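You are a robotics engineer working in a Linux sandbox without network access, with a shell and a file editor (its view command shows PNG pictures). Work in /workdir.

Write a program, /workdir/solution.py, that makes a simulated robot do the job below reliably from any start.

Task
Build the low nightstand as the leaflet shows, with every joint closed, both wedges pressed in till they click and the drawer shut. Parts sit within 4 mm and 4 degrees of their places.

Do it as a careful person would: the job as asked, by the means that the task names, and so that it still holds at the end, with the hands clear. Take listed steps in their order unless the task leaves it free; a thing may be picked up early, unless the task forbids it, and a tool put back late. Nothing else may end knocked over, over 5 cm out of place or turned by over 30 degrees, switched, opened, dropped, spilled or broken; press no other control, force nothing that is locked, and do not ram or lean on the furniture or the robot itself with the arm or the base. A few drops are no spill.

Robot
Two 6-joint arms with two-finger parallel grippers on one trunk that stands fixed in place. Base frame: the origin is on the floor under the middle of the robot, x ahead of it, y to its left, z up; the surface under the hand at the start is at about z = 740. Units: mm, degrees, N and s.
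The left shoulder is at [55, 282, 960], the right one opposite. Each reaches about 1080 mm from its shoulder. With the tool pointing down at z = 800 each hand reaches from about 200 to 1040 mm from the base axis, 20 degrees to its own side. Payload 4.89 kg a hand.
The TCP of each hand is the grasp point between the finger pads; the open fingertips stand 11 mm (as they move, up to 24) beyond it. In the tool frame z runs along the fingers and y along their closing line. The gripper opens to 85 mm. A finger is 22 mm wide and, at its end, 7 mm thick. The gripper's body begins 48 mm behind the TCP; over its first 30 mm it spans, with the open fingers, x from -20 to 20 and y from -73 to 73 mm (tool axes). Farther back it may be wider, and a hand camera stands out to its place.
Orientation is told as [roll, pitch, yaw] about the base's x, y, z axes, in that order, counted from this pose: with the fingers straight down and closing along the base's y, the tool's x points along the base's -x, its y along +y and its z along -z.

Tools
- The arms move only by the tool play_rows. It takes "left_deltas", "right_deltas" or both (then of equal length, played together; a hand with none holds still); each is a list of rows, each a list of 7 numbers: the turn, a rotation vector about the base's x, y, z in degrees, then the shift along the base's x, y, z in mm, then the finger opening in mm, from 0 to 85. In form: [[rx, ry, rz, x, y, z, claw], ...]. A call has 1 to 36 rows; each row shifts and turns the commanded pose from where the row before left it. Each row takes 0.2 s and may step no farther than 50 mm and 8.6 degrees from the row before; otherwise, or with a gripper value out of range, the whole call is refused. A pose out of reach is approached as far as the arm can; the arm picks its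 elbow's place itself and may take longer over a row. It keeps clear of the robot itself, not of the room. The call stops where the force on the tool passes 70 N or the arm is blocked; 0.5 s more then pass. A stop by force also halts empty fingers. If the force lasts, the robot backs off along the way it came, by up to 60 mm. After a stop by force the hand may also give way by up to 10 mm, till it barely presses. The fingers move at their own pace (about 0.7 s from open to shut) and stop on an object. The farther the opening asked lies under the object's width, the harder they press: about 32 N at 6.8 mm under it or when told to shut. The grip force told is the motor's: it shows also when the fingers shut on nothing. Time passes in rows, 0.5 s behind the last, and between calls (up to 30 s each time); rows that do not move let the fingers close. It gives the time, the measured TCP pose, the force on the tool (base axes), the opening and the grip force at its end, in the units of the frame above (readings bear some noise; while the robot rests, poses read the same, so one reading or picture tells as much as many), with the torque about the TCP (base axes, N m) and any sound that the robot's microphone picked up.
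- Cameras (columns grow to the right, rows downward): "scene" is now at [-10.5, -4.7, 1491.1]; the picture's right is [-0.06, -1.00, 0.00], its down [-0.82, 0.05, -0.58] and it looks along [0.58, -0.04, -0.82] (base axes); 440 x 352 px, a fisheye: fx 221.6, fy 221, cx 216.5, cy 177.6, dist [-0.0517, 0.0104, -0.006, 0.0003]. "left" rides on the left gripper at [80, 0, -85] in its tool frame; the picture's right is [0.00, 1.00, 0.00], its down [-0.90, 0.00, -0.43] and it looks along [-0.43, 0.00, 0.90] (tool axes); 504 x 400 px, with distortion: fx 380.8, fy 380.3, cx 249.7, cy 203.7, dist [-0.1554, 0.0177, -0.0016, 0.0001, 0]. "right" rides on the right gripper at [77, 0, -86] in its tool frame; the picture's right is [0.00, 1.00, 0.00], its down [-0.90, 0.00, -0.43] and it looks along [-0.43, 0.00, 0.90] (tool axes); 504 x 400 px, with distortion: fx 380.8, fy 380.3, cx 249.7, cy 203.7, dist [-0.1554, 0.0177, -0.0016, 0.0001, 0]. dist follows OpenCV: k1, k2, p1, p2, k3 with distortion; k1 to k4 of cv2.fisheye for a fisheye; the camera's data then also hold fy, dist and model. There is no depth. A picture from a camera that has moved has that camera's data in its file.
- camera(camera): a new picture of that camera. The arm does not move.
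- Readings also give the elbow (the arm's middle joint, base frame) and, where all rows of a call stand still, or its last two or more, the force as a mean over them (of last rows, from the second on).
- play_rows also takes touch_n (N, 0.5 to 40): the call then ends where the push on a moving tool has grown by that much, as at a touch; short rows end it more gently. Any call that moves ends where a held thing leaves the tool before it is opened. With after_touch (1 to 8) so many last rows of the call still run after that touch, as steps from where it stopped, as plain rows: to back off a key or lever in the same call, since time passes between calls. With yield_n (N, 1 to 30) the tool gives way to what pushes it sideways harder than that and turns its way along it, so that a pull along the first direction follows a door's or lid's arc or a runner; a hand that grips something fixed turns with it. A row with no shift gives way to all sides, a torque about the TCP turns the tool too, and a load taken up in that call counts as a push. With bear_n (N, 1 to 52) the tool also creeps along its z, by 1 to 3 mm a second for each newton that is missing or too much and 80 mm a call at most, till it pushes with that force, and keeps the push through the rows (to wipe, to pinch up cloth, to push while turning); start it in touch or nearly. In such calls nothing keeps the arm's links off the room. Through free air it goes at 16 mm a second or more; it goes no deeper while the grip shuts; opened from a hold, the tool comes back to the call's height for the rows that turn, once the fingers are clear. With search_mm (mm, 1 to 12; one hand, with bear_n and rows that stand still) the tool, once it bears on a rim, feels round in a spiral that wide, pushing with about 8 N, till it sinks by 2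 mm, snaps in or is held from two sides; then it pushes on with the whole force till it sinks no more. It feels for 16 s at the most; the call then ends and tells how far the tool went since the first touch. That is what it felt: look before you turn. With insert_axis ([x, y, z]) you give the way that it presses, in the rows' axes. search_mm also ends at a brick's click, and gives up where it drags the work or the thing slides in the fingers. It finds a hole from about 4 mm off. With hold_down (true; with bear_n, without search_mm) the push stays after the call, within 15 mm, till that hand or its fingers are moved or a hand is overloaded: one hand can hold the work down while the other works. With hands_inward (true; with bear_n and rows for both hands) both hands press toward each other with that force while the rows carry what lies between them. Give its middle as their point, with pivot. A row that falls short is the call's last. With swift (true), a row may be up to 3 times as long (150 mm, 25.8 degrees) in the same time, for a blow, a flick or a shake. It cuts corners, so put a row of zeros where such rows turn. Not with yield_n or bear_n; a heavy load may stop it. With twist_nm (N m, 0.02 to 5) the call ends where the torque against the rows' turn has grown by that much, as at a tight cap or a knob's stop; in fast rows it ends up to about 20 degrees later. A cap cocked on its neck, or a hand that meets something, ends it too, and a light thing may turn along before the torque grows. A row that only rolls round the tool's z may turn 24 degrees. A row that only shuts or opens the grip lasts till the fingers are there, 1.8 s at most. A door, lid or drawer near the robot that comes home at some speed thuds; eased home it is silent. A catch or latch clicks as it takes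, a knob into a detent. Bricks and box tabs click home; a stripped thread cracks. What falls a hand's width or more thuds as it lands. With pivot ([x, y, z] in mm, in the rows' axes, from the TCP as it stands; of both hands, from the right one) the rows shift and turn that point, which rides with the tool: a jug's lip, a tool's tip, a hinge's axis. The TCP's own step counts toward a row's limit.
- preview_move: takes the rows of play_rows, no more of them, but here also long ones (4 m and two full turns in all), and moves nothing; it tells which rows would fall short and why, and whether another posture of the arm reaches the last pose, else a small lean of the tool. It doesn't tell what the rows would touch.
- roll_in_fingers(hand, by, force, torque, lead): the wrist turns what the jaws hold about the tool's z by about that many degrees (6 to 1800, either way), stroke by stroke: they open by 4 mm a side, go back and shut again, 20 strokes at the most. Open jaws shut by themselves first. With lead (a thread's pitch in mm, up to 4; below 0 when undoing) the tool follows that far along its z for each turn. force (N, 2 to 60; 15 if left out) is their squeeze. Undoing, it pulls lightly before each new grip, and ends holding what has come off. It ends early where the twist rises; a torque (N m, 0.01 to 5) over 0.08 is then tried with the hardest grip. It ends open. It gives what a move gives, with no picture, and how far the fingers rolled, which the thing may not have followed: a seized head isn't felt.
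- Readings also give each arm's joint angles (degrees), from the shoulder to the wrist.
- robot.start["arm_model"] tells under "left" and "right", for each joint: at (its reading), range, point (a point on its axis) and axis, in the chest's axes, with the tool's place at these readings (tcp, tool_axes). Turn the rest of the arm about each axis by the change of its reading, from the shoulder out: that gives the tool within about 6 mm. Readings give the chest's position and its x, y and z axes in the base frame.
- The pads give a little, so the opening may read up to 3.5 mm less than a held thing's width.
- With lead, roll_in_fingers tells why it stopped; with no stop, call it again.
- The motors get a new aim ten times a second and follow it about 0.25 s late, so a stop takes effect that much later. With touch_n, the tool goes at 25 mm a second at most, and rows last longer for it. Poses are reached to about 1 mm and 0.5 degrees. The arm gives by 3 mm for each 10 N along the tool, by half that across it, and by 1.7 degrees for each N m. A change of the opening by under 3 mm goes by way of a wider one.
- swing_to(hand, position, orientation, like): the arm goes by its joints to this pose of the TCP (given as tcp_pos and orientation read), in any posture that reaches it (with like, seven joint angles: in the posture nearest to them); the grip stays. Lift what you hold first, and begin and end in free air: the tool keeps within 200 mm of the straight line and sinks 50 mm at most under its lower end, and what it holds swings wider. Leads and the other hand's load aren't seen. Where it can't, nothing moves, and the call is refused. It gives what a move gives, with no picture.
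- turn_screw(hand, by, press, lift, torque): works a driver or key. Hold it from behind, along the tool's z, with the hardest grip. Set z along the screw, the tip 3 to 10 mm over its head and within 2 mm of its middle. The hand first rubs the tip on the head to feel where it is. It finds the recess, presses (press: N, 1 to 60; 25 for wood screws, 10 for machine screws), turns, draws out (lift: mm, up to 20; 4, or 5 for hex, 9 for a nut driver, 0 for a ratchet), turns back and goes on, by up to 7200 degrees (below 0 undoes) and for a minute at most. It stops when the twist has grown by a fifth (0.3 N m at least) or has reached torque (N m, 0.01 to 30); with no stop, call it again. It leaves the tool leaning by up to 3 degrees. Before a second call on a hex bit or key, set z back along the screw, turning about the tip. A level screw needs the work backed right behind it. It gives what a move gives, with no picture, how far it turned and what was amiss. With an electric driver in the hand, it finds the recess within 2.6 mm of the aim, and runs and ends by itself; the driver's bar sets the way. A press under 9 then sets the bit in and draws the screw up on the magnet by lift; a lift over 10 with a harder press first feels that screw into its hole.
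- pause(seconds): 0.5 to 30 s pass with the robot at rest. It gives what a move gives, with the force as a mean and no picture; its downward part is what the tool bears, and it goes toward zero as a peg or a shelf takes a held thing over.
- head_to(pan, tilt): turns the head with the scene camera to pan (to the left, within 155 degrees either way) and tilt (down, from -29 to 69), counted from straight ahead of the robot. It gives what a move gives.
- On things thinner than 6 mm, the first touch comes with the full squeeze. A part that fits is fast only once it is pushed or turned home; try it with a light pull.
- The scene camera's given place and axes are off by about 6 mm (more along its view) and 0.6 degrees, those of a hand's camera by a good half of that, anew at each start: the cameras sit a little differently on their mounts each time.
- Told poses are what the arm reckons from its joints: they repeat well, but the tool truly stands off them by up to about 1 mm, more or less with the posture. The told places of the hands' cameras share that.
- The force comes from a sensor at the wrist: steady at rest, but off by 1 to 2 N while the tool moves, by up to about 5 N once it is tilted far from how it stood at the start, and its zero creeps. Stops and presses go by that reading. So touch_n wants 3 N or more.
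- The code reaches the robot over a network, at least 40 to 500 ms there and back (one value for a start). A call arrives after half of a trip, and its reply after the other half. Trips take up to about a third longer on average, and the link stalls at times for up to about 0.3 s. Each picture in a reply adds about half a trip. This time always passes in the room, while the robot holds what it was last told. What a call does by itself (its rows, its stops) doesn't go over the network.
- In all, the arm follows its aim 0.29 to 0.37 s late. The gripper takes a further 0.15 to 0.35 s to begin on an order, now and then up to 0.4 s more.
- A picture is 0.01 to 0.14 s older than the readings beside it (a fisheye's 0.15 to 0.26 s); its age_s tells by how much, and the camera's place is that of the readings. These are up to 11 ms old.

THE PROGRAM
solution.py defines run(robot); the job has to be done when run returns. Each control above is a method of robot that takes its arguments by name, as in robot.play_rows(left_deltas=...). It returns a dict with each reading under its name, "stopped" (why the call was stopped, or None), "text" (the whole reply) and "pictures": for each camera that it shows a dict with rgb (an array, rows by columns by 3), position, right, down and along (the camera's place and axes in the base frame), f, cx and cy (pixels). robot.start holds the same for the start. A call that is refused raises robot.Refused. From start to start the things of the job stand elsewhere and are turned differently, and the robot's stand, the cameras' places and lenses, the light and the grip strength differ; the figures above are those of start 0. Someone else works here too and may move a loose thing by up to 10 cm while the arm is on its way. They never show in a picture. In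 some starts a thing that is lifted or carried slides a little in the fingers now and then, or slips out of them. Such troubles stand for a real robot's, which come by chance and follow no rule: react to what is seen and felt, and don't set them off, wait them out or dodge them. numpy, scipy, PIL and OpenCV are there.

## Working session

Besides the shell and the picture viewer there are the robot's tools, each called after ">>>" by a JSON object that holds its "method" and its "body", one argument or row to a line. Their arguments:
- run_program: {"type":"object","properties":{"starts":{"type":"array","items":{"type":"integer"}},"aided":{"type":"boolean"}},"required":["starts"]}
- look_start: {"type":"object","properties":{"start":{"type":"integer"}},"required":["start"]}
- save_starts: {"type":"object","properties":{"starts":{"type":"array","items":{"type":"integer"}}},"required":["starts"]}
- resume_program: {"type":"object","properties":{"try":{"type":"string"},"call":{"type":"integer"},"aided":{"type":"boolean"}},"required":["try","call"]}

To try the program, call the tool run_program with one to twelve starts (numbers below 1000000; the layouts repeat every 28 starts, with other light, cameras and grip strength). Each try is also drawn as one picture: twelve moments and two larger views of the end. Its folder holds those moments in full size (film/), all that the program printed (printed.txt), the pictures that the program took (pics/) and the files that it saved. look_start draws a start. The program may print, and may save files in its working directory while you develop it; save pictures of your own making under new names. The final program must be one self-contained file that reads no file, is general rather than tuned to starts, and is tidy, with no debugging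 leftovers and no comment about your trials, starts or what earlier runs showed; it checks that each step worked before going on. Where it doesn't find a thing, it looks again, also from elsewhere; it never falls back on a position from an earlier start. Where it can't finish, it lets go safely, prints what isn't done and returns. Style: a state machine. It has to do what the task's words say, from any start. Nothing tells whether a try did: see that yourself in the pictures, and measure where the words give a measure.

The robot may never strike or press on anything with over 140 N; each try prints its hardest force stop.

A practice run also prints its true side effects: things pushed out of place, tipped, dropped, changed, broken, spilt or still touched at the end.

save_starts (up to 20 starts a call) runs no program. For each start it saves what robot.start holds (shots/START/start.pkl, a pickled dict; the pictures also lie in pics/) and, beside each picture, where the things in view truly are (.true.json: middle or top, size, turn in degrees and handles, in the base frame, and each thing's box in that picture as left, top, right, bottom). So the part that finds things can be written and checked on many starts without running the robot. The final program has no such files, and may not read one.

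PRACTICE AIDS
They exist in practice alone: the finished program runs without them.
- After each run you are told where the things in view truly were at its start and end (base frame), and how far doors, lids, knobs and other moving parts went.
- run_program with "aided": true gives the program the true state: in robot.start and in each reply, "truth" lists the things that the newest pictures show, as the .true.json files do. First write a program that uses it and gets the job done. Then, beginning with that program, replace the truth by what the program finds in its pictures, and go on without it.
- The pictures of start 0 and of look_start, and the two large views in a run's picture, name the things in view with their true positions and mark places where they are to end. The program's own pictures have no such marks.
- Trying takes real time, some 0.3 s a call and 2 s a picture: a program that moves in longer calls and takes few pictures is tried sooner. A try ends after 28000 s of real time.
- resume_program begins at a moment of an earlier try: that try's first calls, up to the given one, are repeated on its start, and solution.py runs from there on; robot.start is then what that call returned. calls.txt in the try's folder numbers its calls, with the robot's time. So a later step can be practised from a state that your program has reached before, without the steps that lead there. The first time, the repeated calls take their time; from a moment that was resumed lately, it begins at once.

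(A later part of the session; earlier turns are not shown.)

>>> {"method": "run_program", "body": {
  "starts": [0,1,2,3,4,5,6,7,8,9,10,11],
  "aided": true
}}

```text
start 0: the program ran to its end; ended at 1763 s after 568 calls; force stops 0; side effects: none; picture: runs/039_start0/film.png
truly, at the start (base frame, mm): nightstand base middle [954.0, -114.0, 759.0], turned -86.0 degrees; grooved post middle [923.0, -309.0, 755.0], turned -90.0 degrees; left side arm middle [781.0, -579.0, 765.0], turned 148.0 degrees; grooved post middle [899.0, -381.0, 755.0], turned -89.0 degrees; right side arm middle [951.0, -552.0, 765.0], turned 29.0 degrees; back board middle [900.0, 97.0, 791.0], turned 0.0 degrees; back board middle [900.0, 147.0, 791.0], turned 0.0 degrees; back board middle [900.0, 197.0, 791.0], turned 0.0 degrees; lugged top panel middle [900.0, 247.0, 861.0], turned 0.0 degrees; oak-fronted drawer box middle [919.0, 404.0, 790.0], turned 173.0 degrees; walnut wedge middle [753.0, -80.0, 765.0], turned -90.0 degrees; walnut wedge middle [753.0, -140.0, 765.0], turned -90.0 degrees
truly, at the end (base frame, mm): nightstand base middle [815.0, -311.0, 759.0], turned -175.0 degrees; grooved post middle [692.0, -430.0, 910.0], turned 5.0 degrees; left side arm middle [940.0, -306.0, 1020.0], turned -175.0 degrees; grooved post middle [957.0, -407.0, 910.0], turned -175.0 degrees; right side arm middle [691.0, -328.0, 1020.0], turned -175.0 degrees; back board middle [824.0, -420.0, 823.0], turned -175.0 degrees; back board middle [825.0, -419.0, 913.0], turned -175.0 degrees; back board middle [825.0, -418.0, 1002.0], turned 5.0 degrees; lugged top panel middle [816.0, -317.0, 1053.0], turned 5.0 degrees; oak-fronted drawer box middle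 [941.0, 348.0, 807.0], turned -173.0 degrees
PICK_UP: the wedge slipped out of the right hand
JOIN: the drawer slipped out of the left hand
FIND: the drawer is not where it was
FIND: the drawer is not where it was
calls 568 t 1763.2 made 10

start 1: the program ran to its end; ended at 1922 s after 633 calls; force stops 0; side effects: none; picture: runs/039_start1/film.png
truly, at the start (base frame, mm): nightstand base middle [962.0, -100.0, 759.0], turned -89.0 degrees; grooved post middle [910.0, -301.0, 755.0], turned -92.0 degrees; left side arm middle [780.0, -553.0, 765.0], turned 154.0 degrees; grooved post middle [917.0, -397.0, 755.0], turned -90.0 degrees; right side arm middle [944.0, -587.0, 765.0], turned 34.0 degrees; back board middle [900.0, 97.0, 791.0], turned 0.0 degrees; back board middle [900.0, 147.0, 791.0], turned 0.0 degrees; back board middle [900.0, 197.0, 791.0], turned 0.0 degrees; lugged top panel middle [900.0, 247.0, 861.0], turned 0.0 degrees; oak-fronted drawer box middle [897.0, 423.0, 790.0], turned -176.0 degrees; walnut wedge middle [753.0, -80.0, 765.0], turned -90.0 degrees; walnut wedge middle [753.0, -140.0, 765.0], turned -90.0 degrees
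truly, at the end (base frame, mm): nightstand base middle [815.0, -311.0, 759.0], turned -176.0 degrees; grooved post middle [691.0, -430.0, 910.0], turned 4.0 degrees; left side arm middle [940.0, -308.0, 1021.0], turned -176.0 degrees; grooved post middle [956.0, -409.0, 910.0], turned -176.0 degrees; right side arm middle [691.0, -328.0, 1021.0], turned -176.0 degrees; back board middle [824.0, -420.0, 823.0], turned -176.0 degrees; back board middle [824.0, -419.0, 913.0], turned 5.0 degrees; back board middle [824.0, -418.0, 1002.0], turned 5.0 degrees; lugged top panel middle [900.0, 247.0, 861.0], turned 0.0 degrees; oak-fronted drawer box middle [897.0, 423.0, 790.0], turned -176.0 degrees
HAND_OVER: the back board is not where it was
PICK_UP: the wedge slipped out of the right hand
FIND: the wedge is not where it was
PICK_UP: the wedge is not where it was
FIND: the wedge is not where it was
FIND: the wedge is not where it was
FIND: the wedge is not where it was
Not done: left wedge, right wedge, top panel, drawer
calls 633 t 1921.9 made 7

start 2: the program ran to its end; ended at 2016 s after 649 calls; force stops 0; side effects: low wedge is still touched; picture: runs/039_start2/film.png
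truly, at the start (base frame, mm): nightstand base middle [926.0, -108.0, 759.0], turned -80.0 degrees; grooved post middle [905.0, -315.0, 755.0], turned -89.0 degrees; left side arm middle [789.0, -572.0, 765.0], turned 156.0 degrees; grooved post middle [907.0, -379.0, 755.0], turned -90.0 degrees; right side arm middle [1094.0, -554.0, 765.0], turned 19.0 degrees; back board middle [900.0, 97.0, 791.0], turned 0.0 degrees; back board middle [900.0, 147.0, 791.0], turned 0.0 degrees; back board middle [900.0, 197.0, 791.0], turned 0.0 degrees; lugged top panel middle [900.0, 247.0, 861.0], turned 0.0 degrees; oak-fronted drawer box middle [918.0, 409.0, 790.0], turned 175.0 degrees; walnut wedge middle [753.0, -80.0, 765.0], turned -90.0 degrees; walnut wedge middle [753.0, -140.0, 765.0], turned -90.0 degrees
truly, at the end (base frame, mm): nightstand base middle [816.0, -311.0, 759.0], turned -173.0 degrees; grooved post middle [698.0, -435.0, 910.0], turned 7.0 degrees; left side arm middle [942.0, -302.0, 1021.0], turned -173.0 degrees; grooved post middle [962.0, -402.0, 910.0], turned -173.0 degrees; right side arm middle [693.0, -333.0, 1021.0], turned -173.0 degrees; back board middle [831.0, -420.0, 823.0], turned -173.0 degrees; back board middle [831.0, -419.0, 913.0], turned -173.0 degrees; back board middle [830.0, -418.0, 1002.0], turned -173.0 degrees; lugged top panel middle [900.0, 247.0, 861.0], turned 0.0 degrees; oak-fronted drawer box middle [918.0, 409.0, 790.0], turned 175.0 degrees; walnut wedge middle [753.0, -80.0, 805.0], turned -90.0 degrees
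PICK_UP: the post slipped out of the right hand
PICK_UP: the post slipped out of the right hand
JOIN: the right hand cannot lean the back board
HAND_OVER: the back board slipped out of the left hand
FIND: the back board is not where it was
FIND: the back board is not where it was
SLIDE: the back board is not where it was
calls 649 t 2015.9 made 7

start 3: the program ran to its end; ended at 2192 s after 679 calls; force stops 0; side effects: none; picture: runs/039_start3/film.png
truly, at the start (base frame, mm): nightstand base middle [950.0, -111.0, 759.0], turned -85.0 degrees; grooved post middle [907.0, -327.0, 755.0], turned -89.0 degrees; left side arm middle [788.0, -560.0, 765.0], turned 163.0 degrees; grooved post middle [943.0, -390.0, 755.0], turned -91.0 degrees; right side arm middle [943.0, -592.0, 765.0], turned 27.0 degrees; back board middle [900.0, 97.0, 791.0], turned 0.0 degrees; back board middle [900.0, 147.0, 791.0], turned 0.0 degrees; back board middle [900.0, 197.0, 791.0], turned 0.0 degrees; lugged top panel middle [900.0, 247.0, 861.0], turned 0.0 degrees; oak-fronted drawer box middle [898.0, 414.0, 790.0], turned 174.0 degrees; walnut wedge middle [753.0, -80.0, 765.0], turned -90.0 degrees; walnut wedge middle [753.0, -140.0, 765.0], turned -90.0 degrees
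truly, at the end (base frame, mm): nightstand base middle [819.0, -312.0, 759.0], turned -176.0 degrees; grooved post middle [693.0, -429.0, 910.0], turned 4.0 degrees; left side arm middle [944.0, -310.0, 1021.0], turned -176.0 degrees; grooved post middle [959.0, -411.0, 910.0], turned -176.0 degrees; right side arm middle [694.0, -327.0, 1021.0], turned -176.0 degrees; back board middle [827.0, -421.0, 823.0], turned -176.0 degrees; back board middle [827.0, -420.0, 913.0], turned -176.0 degrees; back board middle [827.0, -419.0, 1002.0], turned 4.0 degrees; lugged top panel middle [900.0, 247.0, 861.0], turned 0.0 degrees; oak-fronted drawer box middle [898.0, 414.0, 790.0], turned 174.0 degrees; walnut wedge middle [747.0, -148.0, 769.0], turned -108.0 degrees
PICK_UP: the post is not where it was
HAND_OVER: the back board slipped out of the left hand
PICK_UP: the back board is not where it was
PRESS: the back board is not where it was
JOIN: the wedge slipped out of the right hand
PICK_UP: the wedge is not where it was
FIND: the wedge is not where it was
FIND: the wedge is not where it was
FIND: the wedge is not where it was
FIND: the wedge is not where it was
calls 679 t 2192.2 made 8

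start 4: the program ran to its end; ended at 842 s after 274 calls; force stops 0; side effects: none; picture: runs/039_start4/film.png
truly, at the start (base frame, mm): nightstand base middle [937.0, -112.0, 759.0], turned -86.0 degrees; grooved post middle [895.0, -312.0, 755.0], turned -91.0 degrees; left side arm middle [802.0, -547.0, 765.0], turned 164.0 degrees; grooved post middle [897.0, -376.0, 755.0], turned -89.0 degrees; right side arm middle [1025.0, -554.0, 765.0], turned 45.0 degrees; back board middle [900.0, 97.0, 791.0], turned 0.0 degrees; back board middle [900.0, 147.0, 791.0], turned 0.0 degrees; back board middle [900.0, 197.0, 791.0], turned 0.0 degrees; lugged top panel middle [900.0, 247.0, 861.0], turned 0.0 degrees; oak-fronted drawer box middle [961.0, 408.0, 790.0], turned -179.0 degrees; walnut wedge middle [753.0, -80.0, 765.0], turned -90.0 degrees; walnut wedge middle [753.0, -140.0, 765.0], turned -90.0 degrees
truly, at the end (base frame, mm): nightstand base middle [813.0, -308.0, 759.0], turned -175.0 degrees; grooved post middle [691.0, -430.0, 909.0], turned 5.0 degrees; left side arm middle [804.0, -650.0, 765.0], turned 164.0 degrees; grooved post middle [956.0, -406.0, 909.0], turned -175.0 degrees; right side arm middle [1025.0, -555.0, 765.0], turned 46.0 degrees; back board middle [1120.0, -329.0, 744.0], turned -114.0 degrees; back board middle [900.0, 147.0, 791.0], turned 0.0 degrees; back board middle [900.0, 197.0, 791.0], turned 0.0 degrees; lugged top panel middle [900.0, 247.0, 861.0], turned 0.0 degrees; oak-fronted drawer box middle [961.0, 408.0, 790.0], turned -179.0 degrees; walnut wedge middle [753.0, -80.0, 765.0], turned -90.0 degrees; walnut wedge middle [753.0, -140.0, 765.0], turned -90.0 degrees
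JOIN: the back board slipped out of the right hand
PLAN: there is no way to get the back board to its place
PLAN: there is no way to get the back board to its place
PLAN: there is no way to get the back board to its place
PLAN: there is no way to get the back board to its place
PLAN: there is no way to get the back board to its place
PLAN: there is no way to get the back board to its place
calls 274 t 842.0 made 2

start 5: the program ran to its end; ended at 1289 s after 417 calls; force stops 0; side effects: none; picture: runs/039_start5/film.png
truly, at the start (base frame, mm): nightstand base middle [926.0, -108.0, 759.0], turned -94.0 degrees; grooved post middle [880.0, -311.0, 755.0], turned -89.0 degrees; left side arm middle [793.0, -556.0, 765.0], turned 165.0 degrees; grooved post middle [892.0, -385.0, 755.0], turned -94.0 degrees; right side arm middle [1036.0, -569.0, 765.0], turned 19.0 degrees; back board middle [900.0, 97.0, 791.0], turned 0.0 degrees; back board middle [900.0, 147.0, 791.0], turned 0.0 degrees; back board middle [900.0, 197.0, 791.0], turned 0.0 degrees; lugged top panel middle [900.0, 247.0, 861.0], turned 0.0 degrees; oak-fronted drawer box middle [905.0, 421.0, 790.0], turned -177.0 degrees; walnut wedge middle [753.0, -80.0, 765.0], turned -90.0 degrees; walnut wedge middle [753.0, -140.0, 765.0], turned -90.0 degrees
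truly, at the end (base frame, mm): nightstand base middle [816.0, -312.0, 759.0], turned -175.0 degrees; grooved post middle [692.0, -432.0, 909.0], turned 4.0 degrees; left side arm middle [770.0, -653.0, 765.0], turned 165.0 degrees; grooved post middle [957.0, -411.0, 909.0], turned -176.0 degrees; right side arm middle [1036.0, -569.0, 765.0], turned 19.0 degrees; back board middle [824.0, -422.0, 823.0], turned -175.0 degrees; back board middle [1055.0, -298.0, 763.0], turned -113.0 degrees; back board middle [900.0, 197.0, 791.0], turned 0.0 degrees; lugged top panel middle [900.0, 247.0, 861.0], turned 0.0 degrees; oak-fronted drawer box middle [905.0, 421.0, 790.0], turned -177.0 degrees
JOIN: the back board slipped out of the right hand
SLIDE: the back board is not where it was
FIND: the back board is not where it was
FIND: the back board is not where it was
FIND: the back board is not where it was
FIND: the back board is not where it was
Not done: middle back board, top back board, left side arm, right side arm, left wedge, right wedge, top panel, drawer
calls 417 t 1288.5 made 3

start 6: the program ran to its end; ended at 373 s after 143 calls; force stops 0; side effects: none; picture: runs/039_start6/film.png
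truly, at the start (base frame, mm): nightstand base middle [927.0, -95.0, 759.0], turned -92.0 degrees; grooved post middle [892.0, -319.0, 755.0], turned -90.0 degrees; left side arm middle [807.0, -555.0, 765.0], turned 163.0 degrees; grooved post middle [912.0, -385.0, 755.0], turned -94.0 degrees; right side arm middle [1072.0, -564.0, 765.0], turned 10.0 degrees; back board middle [900.0, 97.0, 791.0], turned 0.0 degrees; back board middle [900.0, 147.0, 791.0], turned 0.0 degrees; back board middle [900.0, 197.0, 791.0], turned 0.0 degrees; lugged top panel middle [900.0, 247.0, 861.0], turned 0.0 degrees; oak-fronted drawer box middle [884.0, 418.0, 790.0], turned 180.0 degrees; walnut wedge middle [753.0, -80.0, 765.0], turned -90.0 degrees; walnut wedge middle [753.0, -140.0, 765.0], turned -90.0 degrees
truly, at the end (base frame, mm): nightstand base middle [927.0, -95.0, 759.0], turned -92.0 degrees; grooved post middle [1079.0, -194.0, 755.0], turned -179.0 degrees; left side arm middle [807.0, -555.0, 765.0], turned 163.0 degrees; grooved post middle [912.0, -385.0, 755.0], turned -94.0 degrees; right side arm middle [1072.0, -564.0, 765.0], turned 10.0 degrees; back board middle [900.0, 97.0, 791.0], turned 0.0 degrees; back board middle [900.0, 147.0, 791.0], turned 0.0 degrees; back board middle [900.0, 197.0, 791.0], turned 0.0 degrees; lugged top panel middle [900.0, 247.0, 861.0], turned 0.0 degrees; oak-fronted drawer box middle [884.0, 418.0, 790.0], turned 180.0 degrees; walnut wedge middle [753.0, -80.0, 765.0], turned -90.0 degrees; walnut wedge middle [753.0, -140.0, 765.0], turned -90.0 degrees
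JOIN: the post slipped out of the right hand
PLAN: there is no way to get the post to its place
PLAN: there is no way to get the post to its place
PLAN: there is no way to get the post to its place
PLAN: there is no way to get the post to its place
PLAN: there is no way to get the post to its place
PLAN: there is no way to get the post to its place
calls 143 t 372.6 made 0

start 7: the program ran to its end; ended at 614 s after 240 calls; force stops 0; side effects: none; picture: runs/039_start7/film.png
truly, at the start (base frame, mm): nightstand base middle [934.0, -100.0, 759.0], turned -92.0 degrees; grooved post middle [921.0, -322.0, 755.0], turned -90.0 degrees; left side arm middle [796.0, -579.0, 765.0], turned 146.0 degrees; grooved post middle [889.0, -374.0, 755.0], turned -89.0 degrees; right side arm middle [996.0, -548.0, 765.0], turned 17.0 degrees; back board middle [900.0, 97.0, 791.0], turned 0.0 degrees; back board middle [900.0, 147.0, 791.0], turned 0.0 degrees; back board middle [900.0, 197.0, 791.0], turned 0.0 degrees; lugged top panel middle [900.0, 247.0, 861.0], turned 0.0 degrees; oak-fronted drawer box middle [940.0, 408.0, 790.0], turned 174.0 degrees; walnut wedge middle [753.0, -80.0, 765.0], turned -90.0 degrees; walnut wedge middle [753.0, -140.0, 765.0], turned -90.0 degrees
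truly, at the end (base frame, mm): nightstand base middle [880.0, -299.0, 759.0], turned -113.0 degrees; grooved post middle [928.0, -465.0, 909.0], turned 67.0 degrees; left side arm middle [763.0, -641.0, 765.0], turned 147.0 degrees; grooved post middle [999.0, -87.0, 755.0], turned 35.0 degrees; right side arm middle [1023.0, -550.0, 765.0], turned 14.0 degrees; back board middle [900.0, 97.0, 791.0], turned 0.0 degrees; back board middle [900.0, 147.0, 791.0], turned 0.0 degrees; back board middle [900.0, 197.0, 791.0], turned 0.0 degrees; lugged top panel middle [900.0, 247.0, 861.0], turned 0.0 degrees; walnut wedge middle [753.0, -80.0, 765.0], turned -90.0 degrees; walnut wedge middle [753.0, -140.0, 765.0], turned -90.0 degrees
JOIN: the post slipped out of the right hand
PLAN: there is no way to get the post to its place
PLAN: there is no way to get the post to its place
PLAN: there is no way to get the post to its place
PLAN: there is no way to get the post to its place
PLAN: there is no way to get the post to its place
PLAN: there is no way to get the post to its place
calls 240 t 614.2 made 1

start 8: the program ran to its end; ended at 1974 s after 641 calls; force stops 0; side effects: low wedge on the floor; picture: runs/039_start8/film.png
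truly, at the start (base frame, mm): nightstand base middle [922.0, -120.0, 759.0], turned -85.0 degrees; grooved post middle [928.0, -318.0, 755.0], turned -92.0 degrees; left side arm middle [817.0, -575.0, 765.0], turned 151.0 degrees; grooved post middle [905.0, -385.0, 755.0], turned -92.0 degrees; right side arm middle [973.0, -557.0, 765.0], turned 29.0 degrees; back board middle [900.0, 97.0, 791.0], turned 0.0 degrees; back board middle [900.0, 147.0, 791.0], turned 0.0 degrees; back board middle [900.0, 197.0, 791.0], turned 0.0 degrees; lugged top panel middle [900.0, 247.0, 861.0], turned 0.0 degrees; oak-fronted drawer box middle [984.0, 406.0, 790.0], turned -178.0 degrees; walnut wedge middle [753.0, -80.0, 765.0], turned -90.0 degrees; walnut wedge middle [753.0, -140.0, 765.0], turned -90.0 degrees
truly, at the end (base frame, mm): nightstand base middle [814.0, -310.0, 759.0], turned -175.0 degrees; grooved post middle [690.0, -429.0, 910.0], turned 5.0 degrees; left side arm middle [939.0, -307.0, 1021.0], turned -175.0 degrees; grooved post middle [955.0, -408.0, 910.0], turned -175.0 degrees; right side arm middle [690.0, -327.0, 1021.0], turned -175.0 degrees; back board middle [823.0, -419.0, 823.0], turned -175.0 degrees; back board middle [824.0, -418.0, 913.0], turned -175.0 degrees; back board middle [823.0, -417.0, 1002.0], turned 5.0 degrees; lugged top panel middle [900.0, 247.0, 861.0], turned 0.0 degrees; oak-fronted drawer box middle [984.0, 406.0, 790.0], turned -178.0 degrees
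JOIN: the left post does not go in
JOIN: the right side arm slipped out of the right hand
JOIN: the wedge slipped out of the right hand
FIND: the wedge is not where it was
FIND: the wedge is not where it was
FIND: the wedge is not where it was
FIND: the wedge is not where it was
calls 641 t 1974.0 made 7

start 9: the program ran to its end; ended at 1968 s after 599 calls; force stops 0; side effects: none; picture: runs/039_start9/film.png
truly, at the start (base frame, mm): nightstand base middle [918.0, -111.0, 759.0], turned -91.0 degrees; grooved post middle [887.0, -304.0, 755.0], turned -90.0 degrees; left side arm middle [817.0, -564.0, 765.0], turned 161.0 degrees; grooved post middle [898.0, -381.0, 755.0], turned -90.0 degrees; right side arm middle [1022.0, -562.0, 765.0], turned 15.0 degrees; back board middle [900.0, 97.0, 791.0], turned 0.0 degrees; back board middle [900.0, 147.0, 791.0], turned 0.0 degrees; back board middle [900.0, 197.0, 791.0], turned 0.0 degrees; lugged top panel middle [900.0, 247.0, 861.0], turned 0.0 degrees; oak-fronted drawer box middle [945.0, 399.0, 790.0], turned 172.0 degrees; walnut wedge middle [753.0, -80.0, 765.0], turned -90.0 degrees; walnut wedge middle [753.0, -140.0, 765.0], turned -90.0 degrees
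truly, at the end (base frame, mm): nightstand base middle [816.0, -311.0, 759.0], turned -174.0 degrees; grooved post middle [694.0, -431.0, 910.0], turned 5.0 degrees; left side arm middle [941.0, -305.0, 1021.0], turned -174.0 degrees; grooved post middle [959.0, -406.0, 910.0], turned -174.0 degrees; right side arm middle [692.0, -329.0, 1021.0], turned -175.0 degrees; back board middle [827.0, -420.0, 823.0], turned -175.0 degrees; back board middle [827.0, -419.0, 913.0], turned 6.0 degrees; back board middle [826.0, -418.0, 1002.0], turned -174.0 degrees; lugged top panel middle [893.0, 28.0, 767.0], turned 0.0 degrees; oak-fronted drawer box middle [945.0, 399.0, 790.0], turned 172.0 degrees
PICK_UP: the back board slipped out of the left hand
PICK_UP: the back board is not where it was
SET_DOWN: the left side arm slipped out of the right hand
JOIN: the top panel slipped out of the left hand
PLAN: there is no way to get the top panel to its place
SLIDE: the top panel is not where it was
PLAN: there is no way to get the top panel to its place
PLAN: there is no way to get the top panel to its place
PLAN: there is no way to get the top panel to its place
PLAN: there is no way to get the top panel to its place
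calls 599 t 1967.7 made 9

start 10: the program ran to its end; ended at 1651 s after 474 calls; force stops 0; side effects: none; picture: runs/039_start10/film.png
truly, at the start (base frame, mm): nightstand base middle [920.0, -104.0, 759.0], turned -95.0 degrees; grooved post middle [924.0, -317.0, 755.0], turned -94.0 degrees; left side arm middle [808.0, -565.0, 765.0], turned 164.0 degrees; grooved post middle [913.0, -387.0, 755.0], turned -93.0 degrees; right side arm middle [1032.0, -559.0, 765.0], turned 7.0 degrees; back board middle [900.0, 97.0, 791.0], turned 0.0 degrees; back board middle [900.0, 147.0, 791.0], turned 0.0 degrees; back board middle [900.0, 197.0, 791.0], turned 0.0 degrees; lugged top panel middle [900.0, 247.0, 861.0], turned 0.0 degrees; oak-fronted drawer box middle [903.0, 402.0, 790.0], turned -173.0 degrees; walnut wedge middle [753.0, -80.0, 765.0], turned -90.0 degrees; walnut wedge middle [753.0, -140.0, 765.0], turned -90.0 degrees
truly, at the end (base frame, mm): nightstand base middle [810.0, -308.0, 759.0], turned -174.0 degrees; grooved post middle [689.0, -433.0, 910.0], turned 6.0 degrees; left side arm middle [1015.0, -423.0, 828.0], turned 122.0 degrees; grooved post middle [955.0, -402.0, 910.0], turned -173.0 degrees; right side arm middle [1038.0, -562.0, 765.0], turned -5.0 degrees; back board middle [822.0, -417.0, 823.0], turned -173.0 degrees; back board middle [821.0, -417.0, 913.0], turned 7.0 degrees; back board middle [820.0, -417.0, 1002.0], turned 7.0 degrees; lugged top panel middle [900.0, 247.0, 861.0], turned 0.0 degrees; oak-fronted drawer box middle [903.0, 402.0, 790.0], turned -173.0 degrees
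HAND_OVER: the post slipped out of the left hand
JOIN: the left side arm slipped out of the right hand
FIND: the left side arm is not where it was
FIND: the left side arm is not where it was
FIND: the left side arm is not where it was
calls 474 t 1651.1 made 5

start 11: the program ran to its end; ended at 1884 s after 621 calls; force stops 0; side effects: none; picture: runs/039_start11/film.png
truly, at the start (base frame, mm): nightstand base middle [917.0, -119.0, 759.0], turned -87.0 degrees; grooved post middle [905.0, -315.0, 755.0], turned -89.0 degrees; left side arm middle [778.0, -582.0, 765.0], turned 152.0 degrees; grooved post middle [943.0, -392.0, 755.0], turned -91.0 degrees; right side arm middle [1008.0, -554.0, 765.0], turned -2.0 degrees; back board middle [900.0, 97.0, 791.0], turned 0.0 degrees; back board middle [900.0, 147.0, 791.0], turned 0.0 degrees; back board middle [900.0, 197.0, 791.0], turned 0.0 degrees; lugged top panel middle [900.0, 247.0, 861.0], turned 0.0 degrees; oak-fronted drawer box middle [892.0, 427.0, 790.0], turned -176.0 degrees; walnut wedge middle [753.0, -80.0, 765.0], turned -90.0 degrees; walnut wedge middle [753.0, -140.0, 765.0], turned -90.0 degrees
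truly, at the end (base frame, mm): nightstand base middle [817.0, -313.0, 759.0], turned -176.0 degrees; grooved post middle [692.0, -431.0, 910.0], turned 4.0 degrees; left side arm middle [942.0, -310.0, 1021.0], turned -176.0 degrees; grooved post middle [958.0, -411.0, 910.0], turned -176.0 degrees; right side arm middle [693.0, -329.0, 1021.0], turned -176.0 degrees; back board middle [825.0, -422.0, 823.0], turned -176.0 degrees; back board middle [826.0, -421.0, 913.0], turned -175.0 degrees; back board middle [825.0, -420.0, 1002.0], turned 5.0 degrees; lugged top panel middle [900.0, 247.0, 861.0], turned 0.0 degrees; oak-fronted drawer box middle [892.0, 427.0, 790.0], turned -176.0 degrees
PICK_UP: the back board slipped out of the left hand
PICK_UP: the right side arm slipped out of the right hand
PICK_UP: the wedge slipped out of the right hand
FIND: the wedge is not where it was
FIND: the wedge is not where it was
FIND: the wedge is not where it was
FIND: the wedge is not where it was
Not done: left wedge, right wedge, top panel, drawer
calls 621 t 1883.8 made 7
```

```bash
cd /workdir; for s in 0 1 2 3 11; do echo "=== $s"; grep -E "^##|^!!|FOUND|STEP" runs/039_start$s/log.txt | awk '/INJECT/{p=1} p' | grep -v "^## .*\(SURVEY\)" | cut -c1-170 | awk '/INJECT|!!|FOUND|FIND/{print}' | head -40; done
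```

```text
=== 0
!! INJECT 384 ('left wedge', 'PICK_UP', 0.6) [751. -81. 788.]
!! TROUBLE 386 PICK_UP the wedge slipped out of the right hand
## 387 FIND left wedge t=1205
   FOUND wedge [759. -69. 770.] mine-true [-0.7, -1.0, 0.5] tilt 90 15.8s
## 397 FIND left wedge t=1225
!! INJECT 509 ('drawer', 'JOIN', 0.3) [944. 337. 942.]
!! TROUBLE 511 JOIN the drawer slipped out of the left hand
## 512 FIND drawer t=1568
!! TROUBLE 540 FIND the drawer is not where it was
## 540 FIND drawer t=1650
!! TROUBLE 568 FIND the drawer is not where it was
=== 1
!! INJECT 261 ('lowest back board', 'HAND_OVER', 0.9) [933. -54. 907.]
!! TROUBLE 267 HAND_OVER the back board is not where it was
## 268 FIND lowest back board t=720
   FOUND back board [964.  23. 880.] mine-true [1.4, -0.7, -2.5] tilt 71 7.7s
## 273 FIND lowest back board t=725
!! INJECT 473 ('left wedge', 'PICK_UP', 1.0) [754. -82. 805.]
!! TROUBLE 475 PICK_UP the wedge slipped out of the right hand
## 476 FIND left wedge t=1406
!! TROUBLE 508 FIND the wedge is not where it was
## 508 FIND left wedge t=1503
   FOUND wedge [ 949. -760.  749.]  52.6s
## 541 FIND left wedge t=1630
!! TROUBLE 543 PICK_UP the wedge is not where it was
## 543 FIND left wedge t=1659
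!! TROUBLE 573 FIND the wedge is not where it was
## 573 FIND left wedge t=1729
!! TROUBLE 603 FIND the wedge is not where it was
## 603 FIND left wedge t=1827
!! TROUBLE 633 FIND the wedge is not where it was
=== 2
!! INJECT 353 ('middle back board', 'HAND_OVER', 0.5) [927.  54. 866.]
!! TROUBLE 355 HAND_OVER the back board slipped out of the left hand
## 356 FIND middle back board t=1060
!! TROUBLE 396 FIND the back board is not where it was
## 396 FIND middle back board t=1170
!! TROUBLE 434 FIND the back board is not where it was
## 434 FIND middle back board t=1305
   FOUND back board [894.   3. 761.] mine-true [2.7, -1.3, -0.1] tilt 97 43.5s
## 446 FIND middle back board t=1363
!! TROUBLE 461 SLIDE the back board is not where it was
## 462 FIND middle back board t=1446
   FOUND back board [837.   5. 744.] mine-true [0.2, -0.7, 0.3] tilt 90 2.7s
## 470 FIND middle back board t=1466
=== 3
!! INJECT 330 ('top back board', 'HAND_OVER', 0.6) [919. 143. 911.]
!! TROUBLE 332 HAND_OVER the back board slipped out of the left hand
## 333 FIND top back board t=1041
   FOUND back board [864.  36. 759.] mine-true [-0.3, 0.4, -0.6] tilt 112 42.5s
## 345 FIND top back board t=1074
!! TROUBLE 355 PICK_UP the back board is not where it was
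## 355 FIND top back board t=1137
   FOUND back board [749.  28. 744.] mine-true [-0.8, -1.2, 0.3] tilt 90 3.7s
## 363 FIND top back board t=1163
!! TROUBLE 391 PRESS the back board is not where it was
## 391 FIND top back board t=1271
   FOUND base [ 817. -313.  759.] mine-true [-1.9, -1.0, 0.0] tilt 0 3.6s
## 395 FIND top back board t=1284
!! INJECT 526 ('right wedge', 'JOIN', 0.2) [ 749. -123.  848.]
!! TROUBLE 528 JOIN the wedge slipped out of the right hand
## 529 FIND right wedge t=1712
   FOUND wedge [ 784. -754.  795.]  43.2s
## 557 FIND right wedge t=1798
!! TROUBLE 559 PICK_UP the wedge is not where it was
## 559 FIND right wedge t=1809
!! TROUBLE 589 FIND the wedge is not where it was
## 589 FIND right wedge t=1887
!! TROUBLE 619 FIND the wedge is not where it was
## 619 FIND right wedge t=1989
!! TROUBLE 649 FIND the wedge is not where it was
## 649 FIND right wedge t=2092
!! TROUBLE 679 FIND the wedge is not where it was
=== 11
!! INJECT 236 ('lowest back board', 'PICK_UP', 1.0) [899.  97. 831.]
!! TROUBLE 238 PICK_UP the back board slipped out of the left hand
## 239 FIND lowest back board t=633
   FOUND back board [895.  97. 791.] mine-true [-0.9, 0.3, -0.1] tilt 0 1.7s
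## 247 FIND lowest back board t=653
!! INJECT 442 ('right side arm', 'PICK_UP', 1.0) [ 913. -553.  805.]
!! TROUBLE 444 PICK_UP the right side arm slipped out of the right hand
## 445 FIND right side arm t=1288
   FOUND right side arm [ 914. -553.  765.] mine-true [0.5, 0.6, -0.0] tilt 90 1.2s
## 451 FIND right side arm t=1297
!! INJECT 493 ('left wedge', 'PICK_UP', 0.8) [751. -79. 796.]
!! TROUBLE 495 PICK_UP the wedge slipped out of the right hand
## 496 FIND left wedge t=1428
!! TROUBLE 528 FIND the wedge is not where it was
## 528 FIND left wedge t=1524
!! TROUBLE 559 FIND the wedge is not where it was
## 559 FIND left wedge t=1645
!! TROUBLE 590 FIND the wedge is not where it was
## 590 FIND left wedge t=1763
!! TROUBLE 621 FIND the wedge is not where it was
```

```bash
cd /workdir; cat src/f_finding.py src/z_machine.py
```

```text
# ---------------------------------------------------------------------------
# Finding the parts
# ---------------------------------------------------------------------------
OVERVIEWS = {   # where the hand cameras look: target, distance, elevation, azimuth
    "left": [((850, -60, 760), 360, 45, -20), ((880, 50, 770), 430, 55, -65), ((900, 150, 790), 430, 65, -10),
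             ((900, 200, 800), 420, 40, -20), ((880, 380, 780), 400, 55, 65), ((920, 400, 780), 450, 65, 0)],
    "right": [((940, -110, 760), 450, 62, 15), ((900, -200, 760), 380, 55, 70), ((920, -350, 760), 430, 70, 0),
              ((920, -560, 760), 450, 68, 0), ((900, -480, 760), 380, 55, -70), ((920, -380, 760), 360, 35, -10)]}
UNSEEN = Shape([(700, 1200, -740, 553, TABLE_Z, 850), (770, 1030, 130, 370, TABLE_Z, 985)])
MIDDLE_ZONE, RIGHT_ZONE, LEFT_ZONE = ((880, -100), 190), ((930, -470), 240), ((910, 270), 240)
KIT = [   # name, shape, how it is laid out, how high above the table, and where it is looked for first
    ("wedge block", WEDGE_BLOCK, np.eye(3), 0, MIDDLE_ZONE),
    ("left side arm", LEFT_ARM, turn(Y * 90) @ turn(Z * -90), 0, RIGHT_ZONE),
    ("right side arm", RIGHT_ARM, turn(Y * 90) @ turn(Z * 90), 0, RIGHT_ZONE),
    *[("post", POST, turn(Y * -90) @ turn(Z * 180), 0, RIGHT_ZONE)] * 2,
    ("top panel", PANEL, turn(X * 90) @ turn(Z * -90), 6, LEFT_ZONE),
    ("drawer", DRAWER, turn(Z * -90), 0, LEFT_ZONE),
    *[("back board", BOARD, turn(Z * 90), 6, LEFT_ZONE)] * 3]
WEDGE_SLOTS = shift(0, 30, 8), shift(0, -30, 8)
SOME_YAWS, ALL_YAWS, TILTS = np.arange(-40, 41, 2), np.arange(0, 360, 3), (9, 19, 30, 42, 54, 66, 78)


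class Lost(Trouble):
    """A thing is not where it was thought to be."""

    def __init__(self, thing):
        super().__init__(thing)
        self.thing = thing

    def __str__(self):
        return f"the {self.thing.name} is not where it was"


def looking_at(hand, target, distance, elevation, azimuth):
    """The tool pose from which the hand's camera looks at the target."""
    tool = tool_at((0, 0, 0), 64.5 - elevation, azimuth)
    camera = tool @ hand.mount
    return moved(tool, np.array(target) - distance * camera[:3, 2] - camera[:3, 3])


def vantages(hand, target, distances, elevations=(12, 32, 52, 72)):
    """Free tool poses from which the hand's camera looks at the target."""
    outward = np.degrees(np.arctan2(*(target - hand.arm.shoulder * hand.arm.mirror)[1::-1]))
    tools = np.array([looking_at(hand, target, distance, elevation, outward + azimuth)
                      for distance in distances for elevation in elevations for azimuth in range(-90, 91, 30)])
    return tools[hand.space().tool_clearance(tools) >= SAFE_GAP]


def look_into(question, hands, good_enough, most, distances=(210, 300, 420)):
    """Takes views from where they tell most, till the question's doubt is small enough or they add little."""
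    views = []
    choices = [(hand, tool) for hand in hands if not hand.load for tool in vantages(hand, question.points.mean(0), distances)]
    while choices and len(views) < most and question.doubt() > good_enough:
        doubts = np.array([question.doubt(hand.view_from(tool)) for hand, tool in choices])
        best = int(np.argmin(doubts * [1 + gap(tool, hand.pose)[0] / 5000 for hand, tool in choices]))
        if doubts[best] > 0.9 * question.doubt():
            break
        hand, tool = choices.pop(best)
        try:
            if hand.other in hands:
                hand.other.park()
            hand.travel(tool)
        except NoWay:
            continue
        views.append(hand.look())
        question.add(views[-1])
    return views


def confirm(views, thing, spread, guesses=(), enough=1.0):
    """Fits a thing to the views, which must show it."""
    before, held = thing.pose, isinstance(thing.carrier, Hand)
    count, share = refit(views, thing, spread, views[0].hand.bench.things, guesses, enough)
    if share < SHOWN and count >= FEW_POINTS or count < FEW_POINTS and not held:
        thing.pose = before
        raise Lost(thing)


def is_level(thing):
    """Whether a thing lies on a level surface."""
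    heights = thing.corners[:, 2]
    return np.sum(heights < heights.min() + 0.7) >= 4


def confirm_all(views, spreads):
    """Fits several things to the views together; those that then show poorly are sought one by one.
    A part that is built in may show poorly if the base and all that it carries show well enough."""
    bench, before = views[0].hand.bench, {thing: thing.local for thing in spreads}
    fit(views, spreads, bench.things, (6, 4, 3, 2, 1.5))
    for _ in range(2):
        doubtful = [thing for thing in spreads if not shows(views, [thing], bench.things, WELL_SHOWN)]
        if not doubtful:
            return
        for thing in doubtful:
            refit([view.settled() for view in views], thing, spreads[thing], bench.things, [thing.pose @ inv(thing.local) @ before[thing]])
        fit(views, spreads, bench.things, (3, 2, 1.5, 1.5))
    for thing in doubtful:
        if not shows(views, [thing], bench.things):
            thing.local = before[thing]
            if thing.carrier is not bench.base or not shows(views, whole(bench.base, bench.things), bench.things):
                raise Lost(thing)


def shows(views, members, things, least=SHOWN):
    """Whether the views show so large a share of the members' edges, or else cannot tell."""
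    count, share = support(views, members, things)
    return share >= least or count < FEW_POINTS


def recognise(views, thing, others, zone, rests, yaws, least=SHOWN):
    """Searches the views for a thing that lies within the zone (middle, reach) in one of the ways (rotation,
    height of the surface). Gives it the best pose found, and tells whether that shows well enough."""
    shape, (middle, reach) = thing.shape, zone
    grid = np.array([(middle[0] + x * reach, middle[1] + y * reach, TABLE_Z) for x in (-0.7, 0, 0.7) for y in (-0.7, 0, 0.7)])
    views = [view for view in views if view.sees(grid, []).sum() > 2]
    if not views:
        return False
    plan = Plan(views, middle, reach + norm(shape.high - shape.low) / 2 + 4, others)
    best, before = (0.0, None), thing.pose
    members = whole(thing, views[0].hand.bench.things)
    candidates = [found for rotation, surface in rests for found in plan.candidates(shape, rotation, surface, yaws, 4)]
    for _, pose in sorted(candidates, key=lambda found: -found[0])[:30]:
        thing.pose = pose
        fit(views, {thing: RESTING if is_level(thing) else LEANING}, others + members, (5, 3, 2, 1.5))
        count, share = support(views, members, others + members)
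        if share > least and count * (share - 0.45) > best[0] and not any(
                intrudes(thing, [other]) and not is_displaced(views, other, others) for other in others):
            best = count * (share - 0.45), thing.pose
    thing.pose = before if best[1] is None else best[1]
    return best[1] is not None


def is_displaced(views, thing, things):
    """Whether the views show that a loose part is not where it was."""
    return thing in views[0].hand.bench.loose() and thing.carrier is None and not shows(views, [thing], things)


def overview(bench):
    views = []
    for hand in [hand for hand in bench.hands if not hand.load]:
        for aim in OVERVIEWS[hand.side]:
            try:
                hand.travel(looking_at(hand, *aim), 85)
            except NoWay:
                continue
            views.append(hand.look())
        hand.park()
    return views


def calibrate(bench, views, things):
    """Fits the things and the errors of the cameras' mounts to the views, from wide to fine, till these settle."""
    for _ in range(5):
        before = [hand.mount_error for hand in bench.hands]
        fit(views, dict.fromkeys(things, RESTING), things, (10, 8, 6, 6, 4, 3, 2, 1.5), True)
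        if np.abs(np.subtract([hand.mount_error for hand in bench.hands], before)).max() < 0.3:
            break


def survey(bench):
    """Looks over the table, finds the kit on it, and learns from the base how the cameras sit."""
    bench.things = [Thing("unseen things", UNSEEN, np.eye(4))]
    views = overview(bench)
    bench.base = base = Thing("base", BASE, np.eye(4))
    views.sort(key=lambda view: norm(view.project(np.array([*MIDDLE_ZONE[0], TABLE_Z]))[0] - view.centre))
    if not any(recognise([view], base, [], MIDDLE_ZONE, [(np.eye(3), TABLE_Z)], SOME_YAWS) for view in views[:4]):
        raise Trouble("the base is not to be seen")
    things = [base]
    calibrate(bench, [view for view in views if view.sees(base.middle[None], [])[0]], things)
    fit(views, {}, [], (1,))
    for name, shape, rotation, height, zone in KIT:
        thing = Thing(name, shape, np.eye(4))
        if not (recognise(views, thing, things, zone, [(rotation, TABLE_Z + height)], SOME_YAWS, GLIMPSED)
                or recognise_anywhere(views, thing, things)):
            raise Trouble(f"a {name} is not to be seen")
        things.append(thing)
    block, panel = [next(thing for thing in things if thing.shape is shape) for shape in (WEDGE_BLOCK, PANEL)]
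    things += [Thing("wedge", WEDGE, block.pose @ slot) for slot in WEDGE_SLOTS]
    things.append(Thing("rack", RACK, shift(*panel.middle[:2], TABLE_Z) @ spin(Z, heading(panel.pose @ spin(Z, 90)))
                        @ shift(y=-PANEL_SLOT)))
    calibrate(bench, views, things)
    for thing in things:
        if not shows(views, [thing], things):
            raise Trouble(f"a {thing.name} is not clearly seen")
    bench.things = things


def ways_to_lie(thing, others, zone, tilts=()):
    """The (rotation, surface) ways in which a thing may lie within the zone: level, or leaning by one of the tilts."""
    if thing.shape is BASE:
        return [(np.eye(3), TABLE_Z)]
    surfaces = [TABLE_Z] + [TABLE_Z + other.shape.high[2] for other in others if other.shape in (BASE, RACK, WEDGE_BLOCK)
                            and other.shape.distance(place(inv(other.pose), [(*zone[0], TABLE_Z)]))[0] < zone[1]]
    rotations = [rotation for rotation, _ in thing.shape.rests]
    flat = rotations[0]
    rotations += [turn(tilt * flat @ axis) @ flat for tilt in tilts for axis in np.eye(3) if abs(flat[2] @ axis) < 0.5]
    return list(itertools.product(rotations, surfaces))


def recognise_anywhere(views, thing, others):
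    zones = [((900, y), 210) for y in range(-560, 500, 320)]
    return any(recognise(views, thing, others, zone, ways_to_lie(thing, others, zone), ALL_YAWS, FAIRLY_SHOWN) for zone in zones)


def look_around(bench, zone, others, count, taken=()):
    """Further views of a zone of the table, from as different sides as can be."""
    (x, y), reach = zone
    steps = np.linspace(-reach, reach, 7)
    grid = np.array([(x + dx, y + dy, TABLE_Z + 15) for dx in steps for dy in steps])
    screens, views = [(thing.shape, thing.pose) for thing in others], list(taken)
    choices = []
    for distances in ((340, 440), (540,), (660,), (780,)):
        if len(choices) < 3 * count:
            choices += [(hand, tool, hand.view_from(tool)) for hand in bench.hands if not hand.load
                        for tool in vantages(hand, np.array([x, y, TABLE_Z]), distances, (40, 58, 76))]
    seen = {view: view.sees(grid, screens) for view in views + [choice[2] for choice in choices]}

    def gain(choice):
        unlike = min([norm(choice[2].pose[:3, 2] - view.pose[:3, 2]) for view in views] + [0.6])
        return (seen[choice[2]] / (1 + sum(seen[view] for view in views))).sum() * (0.3 + unlike)

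    while choices and len(views) < len(taken) + count:
        hand, tool, _ = choices.pop(int(np.argmax([gain(choice) for choice in choices])))
        try:
            hand.other.park()
            hand.travel(tool, 85)
        except NoWay:
            continue
        views.append(hand.look())
        seen[views[-1]] = views[-1].sees(grid, screens)
    return views


@contextlib.contextmanager
def keeping_off(bench, members, zone, top):
    """Takes for an obstacle, in place of some things, the whole zone in which they may be."""
    ((x, y), reach), known = zone, bench.things
    unseen = Shape([(x - reach, x + reach, y - reach, y + reach, TABLE_Z, top)])
    bench.things = [thing for thing in known if thing not in members] + [Thing("unseen things", unseen, np.eye(4))]
    try:
        yield
    finally:
        bench.things = known


def find_again(bench, thing, reach):
    """Looks for a thing about where it was last, and then all over the table; and for parts that it may have pushed."""
    members, spot, size = whole(thing, bench.things), thing.middle[:2], norm(thing.shape.high - thing.shape.low) / 2
    others, zone = [other for other in bench.things if other not in members], (spot, reach)
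    if len(members) > 1:
        with contextlib.suppress(Lost):
            survey_base(bench, RESTING)
            return
    rested = thing.pose = thing.pose if thing.rested is None else thing.rested
    lowest, top = thing.corners[:, 2].min(), max(member.corners[:, 2].max() for member in members) + 10
    with keeping_off(bench, members, (spot, reach + size), top):
        views = look_around(bench, (spot, reach + size / 2), others, 3)
    count, share = refit(views, thing, RESTING if is_level(thing) else ASKEW, bench.things) if views else (0, 0)
    if count < 3 * FEW_POINTS or share < WELL_SHOWN:
        thing.pose = rested
        if not recognise(views, thing, others, zone, [(rested[:3, :3], lowest)], SOME_YAWS, FAIRLY_SHOWN):
            with keeping_off(bench, members, (spot, reach + size), top):
                views = look_around(bench, (spot, reach + size), others, 2, views)
            if not (recognise(views, thing, others, zone, ways_to_lie(thing, others, zone), ALL_YAWS, WELL_SHOWN)
                    or recognise(views, thing, others, zone, ways_to_lie(thing, others, zone, TILTS), ALL_YAWS)
                    or recognise_anywhere(views + overview(bench), thing, others)):
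                raise Lost(thing)
    thing.rested = None
    for other in others:
        if views and norm(other.middle - thing.middle) < 250 and is_displaced(views, other, bench.things):
            with contextlib.suppress(Lost):
                confirm(views, other, RESTING)


def find_in_hand(hand):
    """Looks for a part that may have swung round between the pads."""
    part, pivot = hand.load, pivot_of(hand.load)
    question = Question({part: UNSURE}, hand.bench.things, pivot[None, :3, 3])
    views = look_into(question, [hand.other], 0, 2, (450, 600)) + [hand.look()]
    confirm(views, part, HELD, [pivot @ spin(Y, angle) @ inv(pivot) @ part.pose for angle in range(10, 360, 10)])


def survey_base(bench, spread):
    """Finds the base and its posts from two sides."""
    base = bench.base
    posts = [thing for thing in bench.things if thing.carrier is base and thing.shape is POST]
    views = look_into(Question({base: spread}, bench.things, base.corners), bench.hands, 0, 2, (380, 470))
    if not views:
        raise Lost(base)
    confirm(views, base, spread)
    fit(views, {base: SETTLED, **dict.fromkeys(posts, SEATED)}, bench.things)


# ---------------------------------------------------------------------------
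# The state machine
# ---------------------------------------------------------------------------
State = enum.Enum("State", "SURVEY CHOOSE PLAN SLIDE PICK_UP SET_DOWN HAND_OVER JOIN CHECK PRESS TOW RECOVER FIND LEAVE END")
MOST_TROUBLES, MOST_STATES = 14, 120   # for one joint
MOST_FAILURES = {State.SURVEY: 4, State.FIND: 3, State.PLAN: 5}


class Builder:
    """Each state has a method of its name, which does its work and gives the next state."""

    def __init__(self, robot):
        self.bench = Bench(robot)
        self.joints = leaflet(self.bench)
        self.state, self.troubles, self.states = State.SURVEY, [], 0
        self.joint = self.part = self.path = self.step = self.grasps = None
        self.missing = {}   # things to be looked for, and how far from where they were

    def advance(self):
        self.states += 1
        failures = collections.Counter(state for state, _ in self.troubles)
        if (len(self.troubles) > MOST_TROUBLES or self.states > MOST_STATES
                or any(failures[state] > most for state, most in MOST_FAILURES.items())):
            self.state = State.LEAVE
        try:
            self.state = getattr(self, self.state.name.lower())()
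        except Trouble as trouble:
            print(f"{self.state.name}: {trouble}")
            self.troubles.append((self.state, trouble))
            self.state = State.RECOVER

    def survey(self):
        survey(self.bench)
        return State.CHOOSE

    def choose(self):
        """Settles what is next: a joint, or the towing of the base, or a part that is in the way of that."""
        bench, open_joints = self.bench, [joint for joint in self.joints if not joint.closed]
        if not open_joints:
            return State.LEAVE
        self.joint, self.path, bench.attempt = open_joints[0], None, None
        if self.joint.part:
            return State.CHECK
        held = [hand.load for hand in bench.hands if hand.load]
        post, sites = self.joints[0].part, [POST_SITE] * (not self.joints[1].closed) + [SITE]
        if post and off_site(post, sites[0]) > (2 if self.joints[2].closed and len(self.troubles) < 4 else 1):
            legs = [towing_path(bench, post, start, site) for start, site in zip([bench.base.pose, *sites], sites)]
            ways = {part: legs[0] if part.shape is POST else sum(legs, []) for part in bench.loose()}
            self.path, parts = legs[0], held or [part for part in ways if is_in_the_way(part, ways[part])]
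            if not parts:
                return State.TOW
            self.part = min(parts, key=lambda part: part.middle[0])
            self.path = ways[self.part]
        elif held:
            self.part, self.path = held[0], None if held[0].shape is self.joint.shape else [bench.base.pose]
        elif self.part not in bench.loose(self.joint.shape):
            self.part = min(bench.loose(self.joint.shape), key=lambda part: abs(part.middle[1]))
        self.joint = next(joint for joint in open_joints if joint.shape is self.part.shape)
        return State.PLAN

    def plan(self):
        """Settles the next thing to do with the part."""
        bench, part, joint = self.bench, self.part, self.joint
        transfer = Clearing(bench, part, self.path) if self.path else Transfer(bench, part)
        self.grasps, self.step = transfer.grasps, None
        if not transfer.held:
            if self.path and part.shape is not POST:
                self.step = best_slide(bench, part, transfer.slide_cost)
            elif joint is self.joints[0] and joint.costs(transfer, transfer.any).min() > 4:
                self.step = best_slide(bench, bench.base, functools.partial(cost_with_base_slid, transfer, joint))
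            if not self.step and not np.isfinite(transfer.present()).any():
                self.step = best_slide(bench, part, Transfer(bench, part).slide_cost)
            if self.step:
                return State.SLIDE
        costs = None if self.path else joint.costs(transfer, transfer.any)
        self.step = transfer.aside(joint) if self.path else transfer.first_step(costs.min(0))
        if self.step is None:
            raise Trouble(f"there is no way to get the {part.name} to its place")
        if not transfer.held:
            return State.PICK_UP
        if self.step.station is None:
            part.local = part.local @ inv(joint.turns[costs[:, self.step.hold[0], -1].argmin()])
            return State.JOIN
        return State.SET_DOWN if self.step.taken is None else State.HAND_OVER

    def slide(self):
        slide(*self.step)
        return State.CHOOSE

    def pick_up(self):
        side, grasp = self.step.hold
        pick_up(self.bench.hands[side], self.part, self.grasps.poses[grasp], self.grasps.widths[grasp])
        return State.PLAN

    def set_down(self):
        set_down(self.part.carrier, self.step.station)
        return State.CHOOSE

    def hand_over(self):
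        grasp = self.step.taken
        hand_over(self.part.carrier, self.step.station, self.grasps.poses[grasp], self.grasps.widths[grasp])
        return State.PLAN

    def join(self):
        self.joint.make(self.part.carrier)
        return State.CHECK

    def check(self):
        joint = self.joint
        joint.inspect()
        if joint.in_line(joint.part, 6.5):
            if joint.is_home():
                joint.closed, self.troubles, self.states, self.bench.failed = True, [], 0, []
                return State.CHOOSE
            if joint.presses < 3:
                return State.PRESS
        self.reopen(joint.part)
        raise Trouble(f"the {joint.name} does not sit as it should")

    def reopen(self, part):
        """Takes a part for loose again."""
        for joint in self.joints:
            if joint.part is part:
                joint.part, joint.closed = None, False
        part.pass_to(None)

    def press(self):
        self.joint.press()
        return State.CHECK

    def tow(self):
        tow(self.bench, self.joints[0].part, self.path)
        return State.CHOOSE

    def recover(self):
        """Gets the hands clear, and notes what has to be looked for or done in another way."""
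        bench, (state, trouble) = self.bench, self.troubles[-1]
        if isinstance(trouble, Slipped):
            if state is State.JOIN and self.joint.in_line(trouble.thing, 8):
                trouble.thing.pass_to(bench.base)
                self.joint.receive(trouble.thing)
            else:
                self.missing[trouble.thing] = 200
        elif isinstance(trouble, Lost) and state is not State.FIND:
            thing = trouble.thing
            if thing is self.joint.part and any(getattr(earlier, "thing", None) is thing and then is State.CHECK
                                                for then, earlier in self.troubles[:-1]):
                self.reopen(thing)
            self.missing[bench.base if thing.carrier is bench.base else thing] = 120
        elif state is State.PLAN:
            self.missing = {bench.base: 120, self.part: 120}
        elif state in (State.PICK_UP, State.SLIDE, State.HAND_OVER) and not isinstance(trouble, NoWay):
            self.missing[self.part] = 120
        if bench.attempt and not isinstance(trouble, Slipped):
            bench.failed.append(bench.attempt)
        for hand in bench.hands:
            hand.retreat()
        return State.SURVEY if state is State.SURVEY else State.FIND

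    def find(self):
        if not self.missing:
            return State.CHOOSE
        thing, reach = next(iter(self.missing.items()))
        if isinstance(thing.carrier, Hand):
            del self.missing[thing]
            find_in_hand(thing.carrier)
            return State.FIND
        before = thing.pose
        find_again(self.bench, thing, reach)
        if thing.strayed(before) > 15:
            self.bench.failed = []
        del self.missing[thing]
        return State.FIND

    def leave(self):
        """Lets go of what is still held, takes the hands away and tells what is not done."""
        for hand in self.bench.hands:
            for action in (lay_aside, lower_and_let_go, Hand.park):
                try:
                    action(hand)
                except Trouble as trouble:
                    print(f"LEAVE: {trouble}")
        undone = [joint.name for joint in self.joints if not joint.closed]
        print("Not done: " + ", ".join(undone) if undone else "The nightstand is built.")
        return State.END


def run(robot):
    builder = Builder(robot)
    while builder.state is not State.END:
        builder.advance()
```

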